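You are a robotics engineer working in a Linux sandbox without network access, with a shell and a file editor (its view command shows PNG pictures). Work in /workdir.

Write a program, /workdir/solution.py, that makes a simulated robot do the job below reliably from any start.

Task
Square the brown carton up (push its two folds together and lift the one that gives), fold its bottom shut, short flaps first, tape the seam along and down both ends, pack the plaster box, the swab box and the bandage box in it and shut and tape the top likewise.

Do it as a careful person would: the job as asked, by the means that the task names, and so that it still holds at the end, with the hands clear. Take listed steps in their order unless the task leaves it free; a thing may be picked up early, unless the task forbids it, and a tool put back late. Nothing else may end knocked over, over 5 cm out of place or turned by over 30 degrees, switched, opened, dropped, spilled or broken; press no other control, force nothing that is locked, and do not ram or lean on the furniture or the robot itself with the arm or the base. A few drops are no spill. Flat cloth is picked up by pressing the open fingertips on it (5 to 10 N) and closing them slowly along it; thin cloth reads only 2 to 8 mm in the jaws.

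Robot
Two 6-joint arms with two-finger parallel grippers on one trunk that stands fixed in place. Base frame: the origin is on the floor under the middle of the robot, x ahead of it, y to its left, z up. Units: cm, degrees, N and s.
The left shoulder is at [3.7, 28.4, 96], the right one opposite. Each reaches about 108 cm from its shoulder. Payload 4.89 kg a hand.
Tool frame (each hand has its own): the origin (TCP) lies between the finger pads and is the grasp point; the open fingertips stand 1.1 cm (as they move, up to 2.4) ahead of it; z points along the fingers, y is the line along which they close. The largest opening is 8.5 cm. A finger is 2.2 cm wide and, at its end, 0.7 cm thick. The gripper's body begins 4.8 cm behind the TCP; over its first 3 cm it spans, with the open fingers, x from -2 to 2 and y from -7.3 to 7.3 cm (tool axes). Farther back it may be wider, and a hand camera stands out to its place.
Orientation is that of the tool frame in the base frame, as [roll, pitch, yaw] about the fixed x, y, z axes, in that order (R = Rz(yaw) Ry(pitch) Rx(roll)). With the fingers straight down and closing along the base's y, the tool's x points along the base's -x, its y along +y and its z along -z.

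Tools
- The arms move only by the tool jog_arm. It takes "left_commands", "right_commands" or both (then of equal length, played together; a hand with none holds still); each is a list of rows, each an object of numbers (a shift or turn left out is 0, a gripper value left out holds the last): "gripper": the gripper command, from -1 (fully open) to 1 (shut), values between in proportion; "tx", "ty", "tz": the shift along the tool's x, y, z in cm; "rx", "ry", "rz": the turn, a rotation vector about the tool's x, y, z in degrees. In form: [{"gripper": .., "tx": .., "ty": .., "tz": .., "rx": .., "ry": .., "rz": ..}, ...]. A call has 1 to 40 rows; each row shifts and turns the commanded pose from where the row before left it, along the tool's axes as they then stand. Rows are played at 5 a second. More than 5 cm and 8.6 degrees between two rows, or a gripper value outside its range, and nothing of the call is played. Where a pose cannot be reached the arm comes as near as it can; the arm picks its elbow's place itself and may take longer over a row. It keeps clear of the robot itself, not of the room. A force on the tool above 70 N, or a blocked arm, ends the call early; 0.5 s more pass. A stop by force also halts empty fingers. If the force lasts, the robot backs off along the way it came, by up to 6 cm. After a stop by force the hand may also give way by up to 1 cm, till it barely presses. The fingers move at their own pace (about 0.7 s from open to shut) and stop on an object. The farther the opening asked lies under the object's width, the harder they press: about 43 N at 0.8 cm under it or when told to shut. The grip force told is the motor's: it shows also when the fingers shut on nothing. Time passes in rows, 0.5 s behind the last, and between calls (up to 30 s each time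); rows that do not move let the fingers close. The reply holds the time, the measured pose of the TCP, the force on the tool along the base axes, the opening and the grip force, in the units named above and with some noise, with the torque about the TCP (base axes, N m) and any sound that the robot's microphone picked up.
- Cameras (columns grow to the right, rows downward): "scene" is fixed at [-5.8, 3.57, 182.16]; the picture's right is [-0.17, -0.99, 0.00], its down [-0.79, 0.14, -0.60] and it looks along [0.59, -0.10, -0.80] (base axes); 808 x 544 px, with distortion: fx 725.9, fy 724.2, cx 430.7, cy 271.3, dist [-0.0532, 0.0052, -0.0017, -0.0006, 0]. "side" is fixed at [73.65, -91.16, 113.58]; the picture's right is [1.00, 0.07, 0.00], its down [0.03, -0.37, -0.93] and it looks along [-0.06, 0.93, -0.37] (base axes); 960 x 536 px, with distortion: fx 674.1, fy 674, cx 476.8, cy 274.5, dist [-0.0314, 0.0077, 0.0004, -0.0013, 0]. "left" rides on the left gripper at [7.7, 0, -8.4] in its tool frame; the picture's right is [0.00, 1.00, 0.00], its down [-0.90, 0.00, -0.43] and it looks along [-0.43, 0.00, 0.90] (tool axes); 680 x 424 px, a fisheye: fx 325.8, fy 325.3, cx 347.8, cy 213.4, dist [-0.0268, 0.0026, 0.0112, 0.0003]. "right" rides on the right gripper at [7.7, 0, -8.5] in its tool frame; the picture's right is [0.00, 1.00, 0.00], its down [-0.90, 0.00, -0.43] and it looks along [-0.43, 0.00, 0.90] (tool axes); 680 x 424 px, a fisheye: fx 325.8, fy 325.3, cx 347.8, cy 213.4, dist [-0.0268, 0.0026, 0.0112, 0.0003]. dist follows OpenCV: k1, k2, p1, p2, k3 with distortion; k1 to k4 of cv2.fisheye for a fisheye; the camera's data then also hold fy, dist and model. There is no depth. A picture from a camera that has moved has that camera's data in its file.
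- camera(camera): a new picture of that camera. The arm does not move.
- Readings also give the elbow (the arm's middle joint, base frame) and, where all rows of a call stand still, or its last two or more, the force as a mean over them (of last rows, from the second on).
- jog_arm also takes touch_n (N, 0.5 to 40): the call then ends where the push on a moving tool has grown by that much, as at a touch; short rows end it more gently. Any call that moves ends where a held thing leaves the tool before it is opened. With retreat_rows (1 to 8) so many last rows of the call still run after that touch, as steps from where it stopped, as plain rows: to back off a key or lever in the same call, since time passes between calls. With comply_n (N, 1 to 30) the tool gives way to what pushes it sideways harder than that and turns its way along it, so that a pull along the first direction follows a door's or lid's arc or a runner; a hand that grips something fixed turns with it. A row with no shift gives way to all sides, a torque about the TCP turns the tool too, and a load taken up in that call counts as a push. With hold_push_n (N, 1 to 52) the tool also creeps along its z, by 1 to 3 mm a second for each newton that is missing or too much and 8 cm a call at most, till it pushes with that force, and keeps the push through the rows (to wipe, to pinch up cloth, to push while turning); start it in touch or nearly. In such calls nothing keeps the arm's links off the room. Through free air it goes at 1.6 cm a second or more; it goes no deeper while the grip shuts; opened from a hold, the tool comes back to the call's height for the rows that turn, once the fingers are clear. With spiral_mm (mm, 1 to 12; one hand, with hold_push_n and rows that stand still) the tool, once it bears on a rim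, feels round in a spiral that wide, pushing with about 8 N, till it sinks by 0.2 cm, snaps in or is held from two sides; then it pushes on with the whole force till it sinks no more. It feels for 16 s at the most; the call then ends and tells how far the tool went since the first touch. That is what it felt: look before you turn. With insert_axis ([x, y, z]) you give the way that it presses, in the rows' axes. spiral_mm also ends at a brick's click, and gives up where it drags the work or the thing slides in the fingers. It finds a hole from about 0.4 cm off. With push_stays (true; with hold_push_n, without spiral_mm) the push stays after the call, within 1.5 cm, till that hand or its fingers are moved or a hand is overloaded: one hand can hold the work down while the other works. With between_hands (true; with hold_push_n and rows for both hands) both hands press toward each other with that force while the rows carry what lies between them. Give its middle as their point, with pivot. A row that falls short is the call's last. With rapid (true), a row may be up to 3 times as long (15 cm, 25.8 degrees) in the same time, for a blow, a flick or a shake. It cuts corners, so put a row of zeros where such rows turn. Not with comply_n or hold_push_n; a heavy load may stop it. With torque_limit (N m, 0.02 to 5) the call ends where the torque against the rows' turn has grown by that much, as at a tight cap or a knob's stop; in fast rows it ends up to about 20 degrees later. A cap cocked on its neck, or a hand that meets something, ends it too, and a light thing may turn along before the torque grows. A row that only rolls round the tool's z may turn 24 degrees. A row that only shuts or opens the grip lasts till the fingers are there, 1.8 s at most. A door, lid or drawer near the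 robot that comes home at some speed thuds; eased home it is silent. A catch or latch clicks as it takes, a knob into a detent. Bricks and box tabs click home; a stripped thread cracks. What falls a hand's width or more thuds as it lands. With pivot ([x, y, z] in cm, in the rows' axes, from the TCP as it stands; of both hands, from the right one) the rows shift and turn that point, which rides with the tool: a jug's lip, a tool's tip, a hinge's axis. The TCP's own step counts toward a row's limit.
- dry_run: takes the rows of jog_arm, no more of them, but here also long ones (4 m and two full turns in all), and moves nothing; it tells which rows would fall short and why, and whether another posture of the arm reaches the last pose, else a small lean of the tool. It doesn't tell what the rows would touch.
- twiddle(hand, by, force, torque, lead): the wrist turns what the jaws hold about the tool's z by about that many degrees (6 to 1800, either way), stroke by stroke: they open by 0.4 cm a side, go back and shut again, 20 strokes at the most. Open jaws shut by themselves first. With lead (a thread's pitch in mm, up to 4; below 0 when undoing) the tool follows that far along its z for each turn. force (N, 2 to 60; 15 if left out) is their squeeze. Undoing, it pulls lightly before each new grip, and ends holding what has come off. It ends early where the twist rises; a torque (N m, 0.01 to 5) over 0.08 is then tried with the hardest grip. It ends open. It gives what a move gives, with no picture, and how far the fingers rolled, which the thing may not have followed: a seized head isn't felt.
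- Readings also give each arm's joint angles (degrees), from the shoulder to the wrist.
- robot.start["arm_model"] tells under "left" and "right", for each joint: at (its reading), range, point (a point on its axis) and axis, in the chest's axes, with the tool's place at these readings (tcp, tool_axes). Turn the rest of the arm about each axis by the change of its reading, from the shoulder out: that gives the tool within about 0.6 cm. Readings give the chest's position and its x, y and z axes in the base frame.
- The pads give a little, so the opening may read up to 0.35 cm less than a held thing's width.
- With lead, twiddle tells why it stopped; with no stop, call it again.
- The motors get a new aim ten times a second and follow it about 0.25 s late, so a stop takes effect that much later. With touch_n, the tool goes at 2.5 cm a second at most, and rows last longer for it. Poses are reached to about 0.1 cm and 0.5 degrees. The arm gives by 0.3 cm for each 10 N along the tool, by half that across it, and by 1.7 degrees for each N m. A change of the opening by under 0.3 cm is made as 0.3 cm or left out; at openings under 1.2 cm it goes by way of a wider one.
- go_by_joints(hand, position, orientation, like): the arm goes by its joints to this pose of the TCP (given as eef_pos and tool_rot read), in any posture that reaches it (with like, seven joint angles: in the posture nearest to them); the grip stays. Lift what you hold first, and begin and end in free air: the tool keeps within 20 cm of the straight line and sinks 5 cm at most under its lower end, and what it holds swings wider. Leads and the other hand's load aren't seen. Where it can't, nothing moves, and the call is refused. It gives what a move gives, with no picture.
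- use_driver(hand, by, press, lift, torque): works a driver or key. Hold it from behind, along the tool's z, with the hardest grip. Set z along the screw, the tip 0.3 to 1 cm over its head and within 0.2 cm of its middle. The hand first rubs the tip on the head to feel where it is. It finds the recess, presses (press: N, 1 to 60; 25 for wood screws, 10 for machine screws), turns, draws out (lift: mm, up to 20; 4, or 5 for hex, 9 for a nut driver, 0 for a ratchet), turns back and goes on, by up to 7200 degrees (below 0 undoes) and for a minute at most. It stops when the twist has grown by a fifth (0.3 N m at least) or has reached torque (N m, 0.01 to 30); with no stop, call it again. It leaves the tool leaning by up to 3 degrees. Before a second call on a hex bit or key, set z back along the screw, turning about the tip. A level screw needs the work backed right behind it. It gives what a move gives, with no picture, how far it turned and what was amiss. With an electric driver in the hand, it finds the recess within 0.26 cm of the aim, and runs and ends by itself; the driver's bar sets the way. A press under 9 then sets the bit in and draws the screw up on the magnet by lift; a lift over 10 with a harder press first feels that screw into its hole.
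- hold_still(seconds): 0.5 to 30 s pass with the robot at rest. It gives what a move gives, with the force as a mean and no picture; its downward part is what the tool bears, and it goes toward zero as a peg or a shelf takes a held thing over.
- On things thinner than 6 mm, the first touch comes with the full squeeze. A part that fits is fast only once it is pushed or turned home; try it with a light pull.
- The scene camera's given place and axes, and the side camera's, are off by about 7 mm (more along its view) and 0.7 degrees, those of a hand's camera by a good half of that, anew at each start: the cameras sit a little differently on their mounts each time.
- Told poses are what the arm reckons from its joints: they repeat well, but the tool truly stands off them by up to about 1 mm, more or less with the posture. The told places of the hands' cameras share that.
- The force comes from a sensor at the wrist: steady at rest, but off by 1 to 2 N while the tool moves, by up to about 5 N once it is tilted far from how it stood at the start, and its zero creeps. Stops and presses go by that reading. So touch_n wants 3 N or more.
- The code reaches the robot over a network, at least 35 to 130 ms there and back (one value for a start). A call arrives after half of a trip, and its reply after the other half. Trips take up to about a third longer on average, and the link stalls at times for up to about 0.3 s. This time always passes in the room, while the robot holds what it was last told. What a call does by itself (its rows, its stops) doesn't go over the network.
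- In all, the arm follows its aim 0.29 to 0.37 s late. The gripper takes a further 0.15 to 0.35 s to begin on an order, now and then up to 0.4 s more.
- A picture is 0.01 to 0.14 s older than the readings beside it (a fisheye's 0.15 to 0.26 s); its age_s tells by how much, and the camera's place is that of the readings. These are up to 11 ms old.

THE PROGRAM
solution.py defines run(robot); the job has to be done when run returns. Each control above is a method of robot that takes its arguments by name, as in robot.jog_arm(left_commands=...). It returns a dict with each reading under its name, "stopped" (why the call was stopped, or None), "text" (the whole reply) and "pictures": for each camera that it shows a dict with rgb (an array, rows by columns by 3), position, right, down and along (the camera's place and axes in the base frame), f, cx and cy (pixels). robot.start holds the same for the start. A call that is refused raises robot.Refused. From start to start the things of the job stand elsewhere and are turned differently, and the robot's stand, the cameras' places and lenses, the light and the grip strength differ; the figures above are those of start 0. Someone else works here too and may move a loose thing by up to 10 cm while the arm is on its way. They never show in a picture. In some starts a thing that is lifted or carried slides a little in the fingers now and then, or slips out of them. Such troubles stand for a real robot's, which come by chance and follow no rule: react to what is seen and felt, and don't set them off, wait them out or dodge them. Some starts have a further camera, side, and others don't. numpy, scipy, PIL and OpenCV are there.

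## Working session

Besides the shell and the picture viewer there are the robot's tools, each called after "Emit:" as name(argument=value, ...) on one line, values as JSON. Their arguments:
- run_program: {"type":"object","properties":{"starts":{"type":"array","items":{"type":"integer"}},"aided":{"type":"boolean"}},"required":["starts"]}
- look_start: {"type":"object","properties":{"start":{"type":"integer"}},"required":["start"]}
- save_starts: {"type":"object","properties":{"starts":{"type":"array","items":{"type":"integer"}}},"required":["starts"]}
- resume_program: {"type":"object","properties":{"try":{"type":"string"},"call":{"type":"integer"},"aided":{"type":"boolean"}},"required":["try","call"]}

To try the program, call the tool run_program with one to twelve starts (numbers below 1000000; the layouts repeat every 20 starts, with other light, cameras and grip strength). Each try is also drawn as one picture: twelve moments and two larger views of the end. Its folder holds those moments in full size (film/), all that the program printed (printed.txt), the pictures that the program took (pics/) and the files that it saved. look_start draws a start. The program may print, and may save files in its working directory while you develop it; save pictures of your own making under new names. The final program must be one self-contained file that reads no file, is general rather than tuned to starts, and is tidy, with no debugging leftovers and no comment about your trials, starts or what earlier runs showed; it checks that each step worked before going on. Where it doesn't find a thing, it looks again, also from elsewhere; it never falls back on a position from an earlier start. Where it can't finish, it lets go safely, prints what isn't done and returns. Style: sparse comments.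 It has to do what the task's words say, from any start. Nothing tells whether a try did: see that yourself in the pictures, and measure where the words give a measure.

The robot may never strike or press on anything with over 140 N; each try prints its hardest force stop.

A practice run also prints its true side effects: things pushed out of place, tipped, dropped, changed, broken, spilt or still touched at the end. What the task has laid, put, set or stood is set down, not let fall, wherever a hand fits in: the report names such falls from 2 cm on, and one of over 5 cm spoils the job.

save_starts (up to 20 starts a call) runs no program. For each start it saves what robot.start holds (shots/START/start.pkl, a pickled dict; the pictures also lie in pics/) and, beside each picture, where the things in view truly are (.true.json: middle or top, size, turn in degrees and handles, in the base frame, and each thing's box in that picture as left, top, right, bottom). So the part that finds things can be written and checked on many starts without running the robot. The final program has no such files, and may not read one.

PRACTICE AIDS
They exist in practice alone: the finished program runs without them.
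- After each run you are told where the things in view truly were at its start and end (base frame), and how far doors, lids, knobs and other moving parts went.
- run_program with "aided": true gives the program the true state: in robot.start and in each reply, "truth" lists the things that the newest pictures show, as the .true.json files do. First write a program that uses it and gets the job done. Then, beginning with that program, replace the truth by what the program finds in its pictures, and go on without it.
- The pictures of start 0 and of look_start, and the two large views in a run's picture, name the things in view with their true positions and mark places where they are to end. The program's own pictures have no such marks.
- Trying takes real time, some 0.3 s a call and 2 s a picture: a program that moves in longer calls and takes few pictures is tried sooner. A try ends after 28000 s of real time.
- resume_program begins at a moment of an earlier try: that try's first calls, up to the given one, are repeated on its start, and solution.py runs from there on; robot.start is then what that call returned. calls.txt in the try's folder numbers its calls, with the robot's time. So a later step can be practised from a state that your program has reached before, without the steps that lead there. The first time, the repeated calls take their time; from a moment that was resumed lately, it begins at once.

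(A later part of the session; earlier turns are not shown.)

```bash
cd /workdir; ls; wc -l src/*.py; cat final.py; cat mk.sh
```

```text
dev
final.py
good057
good059
mk.sh
pics
runs
shots
solution.py
src
start0
v
   369 src/core.py
    83 src/dev.py
   438 src/eyes.py
     2 src/lay.py
  1000 src/steps.py
     9 src/t0.py
    22 src/t1.py
    23 src/t2.py
    46 src/t3.py
    12 src/t4.py
    11 src/t5.py
    22 src/t6.py
    34 src/t7.py
    33 src/t8.py
    12 src/t9.py
  2116 total
"""builds the final solution.py: src without the development calls"""
import ast, re, sys
src = ''.join(open(f'/workdir/src/{n}.py').read() for n in ('core', 'eyes', 'steps'))
lines = src.split('\n'); drop = set()
def devcall(e):
    if isinstance(e, ast.IfExp): e = e.body
    return isinstance(e, ast.Call) and isinstance(e.func, ast.Name) and e.func.id in ('note', 'probe', 'report', 'record')
for n in ast.walk(ast.parse(src)):
    if isinstance(n, ast.Expr) and devcall(n.value):
        drop |= set(range(n.lineno - 1, n.end_lineno))
out = '\n'.join(l for k, l in enumerate(lines) if k not in drop)
tree = ast.parse(out)
for f in ast.walk(tree):
    if isinstance(f, ast.FunctionDef):
        used = {n.id for n in ast.walk(f) if isinstance(n, ast.Name) and isinstance(n.ctx, ast.Load)}
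        made = {n.id for n in ast.walk(f) if isinstance(n, ast.Name) and isinstance(n.ctx, ast.Store)}
        made |= {h.name for h in ast.walk(f) if isinstance(h, ast.ExceptHandler) and h.name} | {a.arg for a in f.args.args}
        if made - used - {'_', 'self'}: print('unused in', f.name, made - used - {'_', 'self'})
names = set(re.findall(r'\w+', out))
for f in ast.walk(tree):
    if isinstance(f, (ast.FunctionDef, ast.ClassDef)) and len(re.findall(r'\b' + f.name + r'\b', out)) == 1 and f.name not in ('run',): print('never called', f.name)
open(sys.argv[1] if len(sys.argv) > 1 else '/workdir/solution.py', 'w').write(out)
print(len(out.split('\n')), 'lines; longest', max(map(len, out.split('\n'))))
#!/bin/bash
cd /workdir; cat $(for n in "$@"; do echo src/$n.py; done) > solution.py
```

```bash
cd /workdir; cat src/steps.py | head -520
```

```text
# ---------------------------------------------------------------- the job

GUN, GUN_WEIGHT = 'tape gun', 4.5
GUN_PARTS = (((12.6, 2.2, 4.3), (-8.8, -1.7)), ((10.6, 10.6, 5.8), (3.35, 0.95)), ((8, 5, 5.8), (11.5, -4)))
GRASP = HANDLE @ tool((sin(41), 0, -cos(41)), -X, -4.7 * X)
GUN_BALLS = np.array([(14.2, -5, 4.4, 1.6), (14.2, -5, 1.4, 1.6), (10.2, -2, 2.9, 3), (3.4, 1, 2.9, 5.4),
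                      (-4.8, -1.7, 2.9, 2.2), (-8.8, -1.7, 2.9, 2.2), (-13.3, -1.7, 2.9, 2.2)])
GUN_BALLS[:, :3] = apply(inv(GRASP), GUN_BALLS[:, :3])
SLOTS = {'plaster box': 5, 'swab box': -5, 'bandage box': 4.5}


def up(by, T):
    return shift(0, 0, by) @ T


def on_flap(outward, angle, radius, clear=0.0, inner=False):
    """A point on a flap that is folded in by this angle, and its normal, seen from the middle of the opening."""
    hinge = LONG / 2 * outward - BOARD * Z if outward[0] else SHORT / 2 * outward
    along, face = cos(angle) * Z - sin(angle) * outward, sin(angle) * Z + cos(angle) * outward
    if inner:
        return hinge + radius * along - clear * face, -face
    return hinge + radius * along + (BOARD + clear) * face, face


def alike(A, B, period=360, within=1.2):
    return norm((A - B)[:2, 3]) < within and abs(wrap(yaw_of(A) - yaw_of(B), period)) < 5 * within


class Job:
    def __init__(self, robot):
        self.arms = Arms(robot)
        self.fixed = BODY
        self.loose, self.parts, self.places, self.homes = {}, {}, {}, {}
        self.offset, self.cast = {}, {}
        self.held, self.merits, self.picks = {}, [], {}

    # ------------------------------------------------------------ the room

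    def furnish(self, L):
        """The table, the wall, its shelf and rail, and the leaflet, from the middle of the leaflet's foot."""
        self.table = L
        self.fixed = [*BODY, block(L @ shift(0, -5, -36), (160, 50, 72)), block(L @ shift(0, 30, 50), (300, 20, 300)),
                      block(L @ shift(0, 10, 90), (150, 25, 43)), block(L @ shift(20, 16, 31), (100, 8, 3)),
                      block(L @ LEAFLET @ shift(0, 2, 15), (43, 4, 31))]

    def enter(self, name, T, *parts):
        self.places[name], self.parts[name] = T, parts or self.parts[name]
        self.loose[name] = [block(T @ shift(*middle, size[2] / 2), size) for size, middle in self.parts[name]]

    def stand(self, stance, T):
        """Notes how and where the carton stands; T lies on the table under the middle of its walls."""
        size, middle, height = STANCES[stance]
        self.stance, self.middle, self.mouth = stance, up(height, T), up(height + DEEP / 2, T)
        self.enter('carton', T, (size, middle))

    def level(self, T):
        return up(self.table[2, 3] - T[2, 3], T)

    def on_table(self, point):
        u, v, _ = apply(inv(self.table), point)
        return abs(u) < 65 and -35 < v < 18

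    def blocks(self, *but):
        return self.fixed + [b for name, parts in self.loose.items() if name not in but for b in parts]

    # ------------------------------------------------------------ moving

    def plan(self, what, paths, but=('carton',), more=(), still=None, load=None, least=-0.2):
        """Picks for each hand the best of the paths that its function gives; a hand without one stays where it is."""
        options = {}
        for hand, (path, *choices) in paths.items():
            options[hand] = [(sum(c.index(v) for c, v in zip(choices, how)) / 100, path(*how), how)
                             for how in itertools.product(*choices)]
        n = len(options[hand][0][1])
        for hand in set(HANDS) - set(options):
            options[hand] = [(0, [self.arms.pose(hand) if still is None else still] * n, None)]
        merit, self.picks = choose(options, self.blocks(*but) + list(more), load or self.arms.load, keep=20)
        note('plan', what, round(merit, 2), self.picks)
        self.merits.append(merit)
        if merit < least:
            raise NoWay('no way for the arms to ' + what)
        return {h: paths[h][0](*self.picks[h]) for h in paths}

    def travel(self, goals, **how):
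        self.arms.travel(goals, self.blocks(), **how)

    def follow(self, paths, first, last=None, **how):
        self.arms.go({h: p[first:last] for h, p in paths.items()}, **how)

    def lift(self, by, *hands):
        """Raises the hands as far as the furniture lets them, drawing them in where they would pass their reach."""
        paths = {}
        for hand in hands:
            self.arms.settle(hand)
            T = self.arms.aim[hand]
            for draw in (0, 3, 6, 9):
                poses = [shift(by * t * Z + draw * t * t * inward(hand, T)) @ T for t in np.linspace(0, 1, 6)]
                posture = Posture(hand, poses)
                if posture.slack[-1] > 0.2:
                    break
            room = posture.room(self.fixed)
            poses = poses[:np.flatnonzero(room >= min(room[0], 2))[-1] + 1]
            paths[hand] = poses[-1:] if draw == 0 else poses
        return self.arms.move(paths, step=1.5)

    def attempt(self, step, *arguments):
        """Tries a step, and takes the hands off the work if it fails."""
        try:
            step(*arguments)
            return True
        except Failed:
            probe('TROUBLE ' + str(sys.exc_info()[1]), cams=['scene'])
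            self.lift(10, *HANDS)
            return False

    def pick_up(self, hand, name, load=()):
        """Notes that a hand holds a thing, and where that came from."""
        self.homes.setdefault(name, self.places[name])
        self.held[hand] = name, inv(self.places[name]) @ self.arms.aim[hand], self.arms.gap(hand)
        self.arms.load[hand] = load
        del self.loose[name]

    def holds(self, hand):
        return hand in self.held and abs(self.arms.gap(hand) - self.held[hand][2]) < 0.6

    def let_go(self, hand, by):
        self.arms.release(self.held.pop(hand)[2] + by if hand in self.held else 8.5, hand)

    def carry(self, hand, goal):
        """Takes a held thing through free air, and tells whether it is still in the fingers."""
        try:
            self.travel({hand: goal})
        except Failed as trouble:
            if 'left the tool' not in str(trouble):
                raise
            probe('DROPPED', cams=['scene'])
        if not self.holds(hand):
            self.places[self.held[hand][0]] = self.level(shift(self.arms.aim[hand][:3, 3]))
        return self.holds(hand)

    def put_back(self, hand):
        """Sets a held thing down where it was taken, and tells whether it got there."""
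        arms, (name, grasp, _) = self.arms, self.held[hand]
        T = self.homes[name] @ grasp
        if self.holds(hand) and self.carry(hand, up(5, T)):
            arms.move({hand: up(1.2, T)}, step=2, rest=1) or arms.move({hand: up(-0.4, T)}, step=0.2, touch_n=5)
        there = self.holds(hand)
        probe(f'{name} down')
        self.let_go(hand, 3.3)
        if there:
            self.enter(name, self.homes[name])
        arms.settle(hand)
        clear = up(0.5, arms.aim[hand] @ shift(0, 0, -1.5))
        arms.move({hand: [clear, up(7.5, clear)]})
        return there

    def choose_place(self):
        """The spot near the table's front edge where the arms get best at the carton in all the steps to come."""
        rated, F, start = [], self.places['carton'], self.stance
        for yaw, u in itertools.product((0, -10, 10, 48), (-5, -8, -2, -11)):
            depth = (LONG * abs(sin(yaw)) + SHORT * cos(yaw)) / 2 + 1.7
            self.place, self.merits = self.table @ flat(u, depth - self.edge, 0, yaw), []
            try:
                for stance in ('standing', 'lying', 'open'):
                    self.turning(stance)
                    self.stand(stance, self.place)
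                    if stance != 'lying':
                        right = self.front_flap(self.short_flaps()['left'][-1], stance == 'open')[-1]
                        self.bracing(self.back_flap(right)[-1])
                right = self.place @ shift(35, -10, 35) @ spin(X, 180)
                for name, slot in SLOTS.items():
                    self.packing(name, slot, self.places[name], BOXES[name], right)
                rated.append((min(self.merits) - len(rated) / 100, self.place))
            except NoWay:
                rated.append((len(self.merits) / 100 - 1, self.place))
            self.stand(start, F)
            if rated[-1][0] > 0.45:
                break
        self.place = max(rated, key=lambda r: r[0])[1]
        note('PLACE', round(max(r[0] for r in rated), 2), (inv(self.table) @ self.place)[:2, 3].round(1), round(yaw_of(inv(self.table) @ self.place)))

    # ------------------------------------------------------------ looking

    def view(self, camera, reply=None):
        """A camera's picture, with the robot's own parts left out."""
        arms = self.arms
        reply = reply or arms.robot.camera(camera=camera)
        arms.last.update(reply)
        picture = reply['pictures'][camera]
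        if camera in HANDS and self.offset.get(camera, (0, 0))[1] < 0.5 and arms.gap(camera) > 8:
            found = camera_offset(picture, arms.pose(camera), arms.gap(camera))
            self.offset[camera] = max(found, self.offset.get(camera, found), key=lambda f: f[1])
        view = View(picture, self.offset[camera][0] if camera in self.offset else (0, 0, 0))
        view.tone[..., 1:] -= self.cast.get(camera, 0)
        for hand in HANDS:
            y, z = arms.gap(hand) / 2, tip(arms.gap(hand))
            fingers = [(0, s * (y + a), z - b, r) for s in (-1, 1)
                       for a, b, r in ((0.4, 0.8, 1.4), (0.6, 2.3, 1.5), (0.9, 4, 1.9), (1.2, 6, 2.5))]
            posture = Posture(hand, [arms.pose(hand)], (fingers,))
            view.hide(posture.centres[0], posture.radii)
        record(camera, reply, view)
        return view

    def look(self, targets, distance=42, slants=(35, 25, 45, 15), attempt=0):
        """Takes the hands' cameras to where they see their targets, and gives their views."""
        def pose(hand, slant, toward, side):
            ray = self.table[:3, :3] @ leaning(SIGN[hand] * slant, -toward)
            side = (self.table @ spin(Z, SIGN[hand] * side))[:3, :3] @ -Y
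            camera = tool(ray, side, targets[hand] - (distance + 3 * attempt) * ray)
            return [camera @ spin(Y, 14) @ shift(-7.7, 0, 8.45)]

        towards = ((15, 25, 5, 35), (35, 30, 40, 20), (0, 5, -5, 15))[attempt % 3]
        choices = {h: (partial(pose, h), slants, towards, (0, 45, -45, 90, -90)) for h in targets}
        paths = self.plan('look', choices, but=(), least=-1)
        try:
            self.travel({h: p[0] for h, p in paths.items()}, gap=8.5)
        except Failed:
            probe('TROUBLE looking ' + str(sys.exc_info()[1]))
            self.arms.grip(8.5, *targets)
        return [self.view(h) for h in targets]

    def survey(self):
        """Finds the table by its leaflet, and the things on it."""
        arms = self.arms
        views = [self.view(camera, arms.robot.start) for camera in arms.robot.start['pictures']]
        for attempt in range(3):
            L, score = find_leaflet(views, TABLE)
            report('leaflet', L, score)
            if score > 0.35:
                break
            arms.go({h: shift(-6, -8 * SIGN[h], 6) @ arms.aim[h] for h in HANDS}, rest=1)
            views = [self.view(camera) for camera in arms.robot.start['pictures']]
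        else:
            raise Failed('cannot make out the table')
        self.furnish(L)
        targets = {h: apply(L, (SIGN[h] * 30, -16, 0)) for h in HANDS}
        views = self.look(targets, 45, (5, 15, -5))
        for hand, view in zip(HANDS, views):
            self.cast[hand] = np.median(view.tone[~view.hidden], axis=0)[1:] - np.float32(TABLE_TINT)
            view.tone[..., 1:] -= self.cast[hand]
        self.furnish(settle_leaflet(views, L, 3)[0])
        self.edge = find_edge(views, self.table)
        report('leaflet', self.table, self.edge)
        missing = [GUN, *BOXES]
        self.places = {name: self.level(shift(targets['right' if name == GUN else 'left'])) for name in missing}
        for attempt in (1, 2, 3):
            missing = [name for name in missing if not self.spot(name, views)]
            if missing and attempt < 3:
                views = self.look(targets, 45, (5, 15, -5), attempt)
        self.stand('flat', self.table @ shift(-6, -15, 0))
        self.see('flat')

    def spot(self, name, views):
        """Finds the gun or a small box on the table; gives its pose and its size, or nothing."""
        if name == GUN:
            (T, score), size = find_gun(views, self.table[2, 3], self.on_table), None
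        else:
            T, size, score = find_box(views, name, self.table[2, 3], self.on_table)
        report(name, T, score)
        if score > 0.55:
            self.enter(name, T, *(GUN_PARTS if name == GUN else [(size, (0, 0))]))
            return T, size

    def see(self, *stances, hands=HANDS, slants=(35, 25, 45, 15)):
        """Finds the carton in one of these stances."""
        for attempt in range(3):
            views = self.look({h: up(3, self.middle)[:3, 3] for h in hands}, 42, slants, attempt)
            views += [self.view(h) for h in HANDS if h not in hands]
            if self.recognise(views, *stances, wide=attempt > 0):
                return views
        raise Failed('cannot make out the carton')

    def recognise(self, views, *stances, wide=False):
        found = [(*find_carton(views, stance, self.level(self.middle), wide), stance) for stance in stances]
        T, angle, score, stance = max(found, key=lambda f: f[2])
        report('carton', T, [(f[3], round(float(f[2]), 2)) for f in found], stance, angle)
        if score < (0.37 if alike(T, self.middle, 360, 2) else 0.42) or not self.on_table(T[:3, 3]):
            return False
        self.stand(stance, T)
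        self.angle = angle
        return True

    def reach(self, name, hand, paths):
        """Takes a hand over a thing and makes sure that it is still there; gives the path and the thing's size."""
        before = None
        for attempt in range(5):
            places = {hand: up(3, self.places[name])[:3, 3]}
            found = self.spot(name, self.look(places, 32, (10, 0, 20, -10), 0 if before else attempt))
            if not found:
                continue
            poses = paths(*found)
            self.travel({hand: poses[0]})
            if before and alike(before[0], found[0], 180):
                return poses, found[1]
            before, again = found, self.spot(name, [self.view(hand)])
            if again and alike(again[0], found[0], 180):
                return poses, found[1]
        raise Failed('cannot find the ' + name)

    # ------------------------------------------------------------ squaring

    def square(self):
        for attempt in range(8):
            if self.stance == 'tube' and abs(self.angle - 90) < 9:
                return
            goal = self.roomier() if self.angle < 70 and attempt < 6 else None
            self.attempt(self.raise_walls if goal is None else partial(self.slide, goal))
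            self.see('tube', 'flat')
        raise Failed('the carton does not stay square')

    def squaring(self, F, start=0, towards=(0, 8, 15), heights=(0, 0), least=-0.2):
        """The hands' paths: the right pushes one fold up against the left, which then takes over on top."""
        sag = 1.2 * cos(start) ** 2 * (start > 0)
        arc = ((0, 0.8, 0), (8, 0.8, 0), (15, 0.7, 0), (25, 0.4, 0), (35, 0.2, 0), (47, 0.2, 0), (60, 0.2, 0),
               (70, 0.1, 0), (80, 0, 0.05), (88, 0, 0.3))
        arc = [(start, -1.5 - 0.5 * (start > 0), sag), (start, 0, sag),
               *[step for step in arc if step[0] >= start + 5 * (start > 0)]]

        def on_top(angle, slide=0.0, clear=-0.3):
            at = np.array([SHORT * cos(angle) + slide - 1, 0, 2 * BOARD + SHORT * sin(angle) + clear + heights[0]])
            return F @ press(leaning(-25), -X, fingertips(5), at, Z)

        def left():
            poses = []
            for angle, squeeze, _ in arc:
                lean = np.interp(angle, (50, 86), (8, 24))
                at = (-11 + min(squeeze, 0) - np.interp(angle, (50, 86), (0, 0.25)), 0,
                      max(BOARD, 2.2 * sin(lean) + 0.05) + heights[0])
                poses.append(F @ tool(leaning(-lean), -X, at, (-1.1, 0, tip(5))))
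            return [up(6, poses[0]), *poses, shift(-F[:3, 0]) @ poses[-1],
                    on_top(88, -15, 2), on_top(88, 0, 2), on_top(88),
                    *map(on_top, (88, 95, 102, 110, 118, 126, 133)), *[on_top(a, 0, 0) for a in (125, 115, 105)],
                    on_top(95, 0, 0.6), on_top(90, 0, 4)]

        def right(side, toward):
            poses = []
            for angle, squeeze, sink in arc:
                lean, angle = np.interp(angle, (60, 88), (18, 4)), max(angle, 2)
                at = (11 - squeeze + SHORT * cos(angle), 0, BOARD + SHORT * sin(angle) - sink + heights[1])
                corner = (-1.1 * side, 0.7 * side * np.sign(toward), tip(0))
                poses.append(F @ shift(at) @ spin(X, toward) @ tool(leaning(lean), side * X, (0, 0, 0), corner))
            return [up(6, poses[0]), *poses, *[poses[-1]] * 4, *[shift(F[:3, :3] @ (3, 0, 3)) @ poses[-1]] * 12]

        return self.plan('square the carton', {'left': (left,), 'right': (right, (-1, 1), towards)},
                         load={'left': (knuckles(5),), 'right': (knuckles(0),)}, least=least)

    def roomier(self):
        """The nearest spot where both hands get well at the carton's folds, unless it lies at one."""
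        F, best = self.places['carton'], (-1, None)
        others = [b for name, parts in self.loose.items() if name != 'carton' for b in parts] + self.fixed[-1:]
        for u, v in sorted(itertools.product((0, -3, 3, -6, 6, -10, 10), (0, -3, 3, -6, -10, 7, -14)), key=norm):
            goal = shift(self.table[:3, :3] @ (u, v, 0)) @ F
            points = apply(goal, list(itertools.product(range(-10, 26, 5), (-11, -5, 0, 5, 11), (1,))))
            front = apply(inv(self.table) @ goal, [(-11, 0, 0), (26, 0, 0)])[:, 1].min() + self.edge
            if (u or v) and (clearance(points[None], 2.5, others)[0] < 0 or front < 7):
                continue
            self.squaring(goal, least=-np.inf)
            merit = self.merits[-1] + 0.2 * (u == v == 0)
            if merit > best[0] + 0.05:
                best = merit, goal if u or v else None
            if merit > 0.45:
                break
        note('ROOM', None if best[1] is None else (inv(F) @ best[1])[:2, 3].round(1), round(best[0], 2))
        return best[1]

    def slide(self, goal):
        """Presses the carton flat, and draws it along under the right's fingertips."""
        def path(side, lean, toward):
            grasps = [press(leaning(lean, -toward), side * X, fingertips(5),
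                            (SHORT * (cos(a) - 0.5), 0, SHORT * sin(a) + 1.4), Z)
                      for a in np.linspace(self.angle, 0, 5)]
            return [up(6, F @ grasps[0]), *(F @ grasps), goal @ grasps[-1]]

        arms, F = self.arms, self.places['carton']
        choices = path, (-1, 1), (10, 20, 35), (0, 15, 30)
        over, *down, start, end = self.plan('slide the carton', {'right': choices})['right']
        self.travel({'right': over}, gap=5)
        push = 9 + float(arms.force('right')[2])
        arms.go({'right': [*down, start]}, step=1)
        arms.go({'right': [start] * 5 + [end]}, step=0.8, rest=2,
                hold_push_n=max(push, 5), insert_axis=(-start[2, :3]).tolist())
        probe('slid')
        self.lift(6 + SHORT * sin(self.angle), 'right')
        self.stand('tube' if self.angle else 'flat', goal)

    def raise_walls(self):
        """Pushes the carton's folds together, lifts the right one and creases the corners well past square."""
        arms, F, start = self.arms, self.places['carton'], min(self.angle, 80)
        paths = self.squaring(F, start)
        self.travel({h: p[0] for h, p in paths.items()}, gap={'left': 5, 'right': 0})
        if self.stance == 'flat':
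            left, right = (self.feel_table(h, paths[h][1]) for h in HANDS)
            if abs(left - right) > 0.45:
                raise Failed('a finger has come down on the carton')
            self.furnish(up((left + right) / 2 - self.table[2, 3], self.table))
            F = self.level(F)
            paths = self.squaring(F, 0, self.picks['right'][1:], ((left - right) / 2, (right - left) / 2))
        self.follow(paths, 1, 2, step=1.5, rest=2)
        free = {h: arms.force(h) for h in HANDS}
        self.follow(paths, 2, 3, step=0.5)
        self.follow(paths, 3, 4, step=0.3, rest=2)
        probe('pushed')
        if self.stance == 'flat' and (arms.force('right') - free['right']) @ F[:3, 0] < 2:
            raise Failed('the fingers do not meet the folds')
        self.follow(paths, 4, -16, step=1, rest=2)
        for _ in range(4):
            probe('raised')
            if (arms.force('right') - free['right'])[2] > 6:
                break
            arms.go({'right': up(-0.12, arms.aim['right'])}, rest=2)
        for poses in (paths['left'][-17], paths['left'][-16:-13]):
            arms.go({'left': poses}, step=2.5, rest=1)
            if (arms.force('right') - free['right'])[2] < 3:
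                raise Failed('the fold has slipped off the finger')
        arms.go({'left': paths['left'][-13]}, step=0.6, rest=2)
        probe('on top')
        arms.go({'right': paths['right'][-1]}, step=1.5)
        arms.go({'left': paths['left'][-12:-5]}, step=0.7, rest=22)
        probe('peak')
        arms.go({'left': paths['left'][-5:]}, step=1.2)
        self.stand('tube', F)

    def feel_table(self, hand, T):
        """The table's height, from a touch just below the pose T."""
        arms = self.arms
        arms.go({hand: up(2, T)}, step=2, rest=1)
        if not arms.move({hand: up(-2.5, T)}, step=0.15, touch_n=4):
            raise Failed('cannot feel the table')
        height = apply(arms.pose(hand), fingertips(5 if hand == 'left' else 0))[:, 2].min()
        note('table', round(height, 2), 'seen', round(self.table[2, 3], 2), arms.force(hand))
        arms.go({hand: up(2, T)}, step=2)
        return height

    # ------------------------------------------------------------ turning

    def turn(self, stance):
        """Brings the carton to the working place, tipping it away by a quarter turn if the stance is a new one."""
        before = self.stance
        for _ in range(4):
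            if before == 'tube':
                self.square()
            self.attempt(self.quarter_turn, stance)
            self.see(stance, before)
            if self.stance == stance:
                return
        raise Failed('the carton does not turn over')

    def turning(self, stance):
        """The hands' paths: the left turns the carton by one end wall, about the right's fingertips on the other."""
        K, end = self.middle, up(STANCES[stance][2] + 0.1, self.place)
        top, by = max(K[2, 3], end[2, 3]) + 4, -90 * (stance != self.stance)
        states = [K] + [up(top - T[2, 3], T) @ spin(X, by * t)
                        for t in np.linspace(0, 1, 7) for T in [between(K, end, t)]] + [end @ spin(X, by)]

        def grasp(s, lean, start, roll, clear=0.0):
            along = -s * sin(lean) * X + cos(lean) * (sin(start) * Y - cos(start) * Z)
            side = cos(roll) * s * X + sin(roll) * unit(np.cross(along, X))
            return press(along, side, fingertips(5 if s < 0 else 0), s * (LONG / 2 + BOARD + clear) * X, s * X)

        def path(s, frames, hold, start):
            off, on = (grasp(s, hold[0], start, hold[1], clear) for clear in (2.5, 0))
            return [up(4, frames[0] @ off), frames[0] @ off, *[T @ on for T in frames],
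                    frames[-1] @ off, up(4, frames[-1] @ off)]

        # Leans and rolls at which only the fingertips touch the wall.
        left = [(45, 0), (35, 0), (55, 0)]
        right = (38, 25), (45, 25), (26, 20), (32, 45), (38, 70), (39, 100), (32, 135)
        right = [(lean, s * roll) for lean, roll in right for s in (1, -1)]
        level = [flat(*T[:3, 3], yaw_of(T)) for T in states]
        return states, self.plan('turn the carton over', {
            'left': (partial(path, -1, states), left, (55, 45, 65, 35)),
            'right': (partial(path, 1, level), right, (20, 35, 0, 50, -15, 65))},
            load={'left': ([(0, -2.9, 1, 0.3), (0, 2.9, 1, 0.3)],)})

    def quarter_turn(self, stance):
        arms, (states, paths) = self.arms, self.turning(stance)

        def push(T):
            return (arms.force('right') - arms.force('left') - free) @ T[:3, 0] / 2

        self.travel({h: p[0] for h, p in paths.items()}, gap={'left': 5, 'right': 0})
        self.follow(paths, 1, 2, step=2)
        free, squeeze = arms.force('right') - arms.force('left'), 0
        self.follow(paths, 2, 3, step=1, rest=1)
        while push(states[0]) < 7:
            if squeeze > 1.3:
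                arms.go({h: p[1] for h, p in paths.items()}, step=1.5)
                raise Failed('the carton is not between the hands')
            squeeze += np.clip((10 - push(states[0])) / 45, 0.08, 0.25)
            arms.go({h: shift(-SIGN[h] * squeeze * states[0][:3, 0]) @ p[2] for h, p in paths.items()}, rest=2)
        note('push', round(squeeze, 2), round(push(states[0]), 1))
        for h, p in paths.items():
            p[2:-2] = [shift(-SIGN[h] * squeeze * T[:3, 0]) @ pose for T, pose in zip(states, p[2:-2])]
        self.follow(paths, 3, -3, step=2, turn=5)
        self.follow(paths, -3, -2, step=1.2, rest=1)
        held = push(states[-1]) > 3
        probe(f'turned {push(states[-1]):.1f}')
        self.follow(paths, -2, step=1.5)
        self.stand(stance, self.place)
        if not held:
            raise Failed('the carton has slipped')

    # ------------------------------------------------------------ folding

    def short_flaps(self):
        """The hands' paths; the left's open fingers end on both short flaps."""
        C = self.mouth

        def left(side, back):
            arc = (0, 5.8, 2), (0, 5.8), (15, 5.8), (30, 5.8), (45, 6), (55, 6.2), (62, 6.4), (76, 6.4), (103, 6.1)
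            poses = [C @ press(leaning(0, back), side * Y, fingertips(8.5, [-side]),
                               *np.add(on_flap(-X, *f), [3.2 * Y, 0 * Y]))
                     for f in arc]
            return [up(5, poses[0]), *poses, poses[-1]]

        def right(side, lean, front):
            arc = (0, 5.8, 2), (0, 5.8), (15, 5.8), (32, 5.6), (52, 5), (72, 4), (88, 3.2), (92, 3.2), (92, 3.2)
            poses = [C @ press(leaning(lean, -front), side * X,
```

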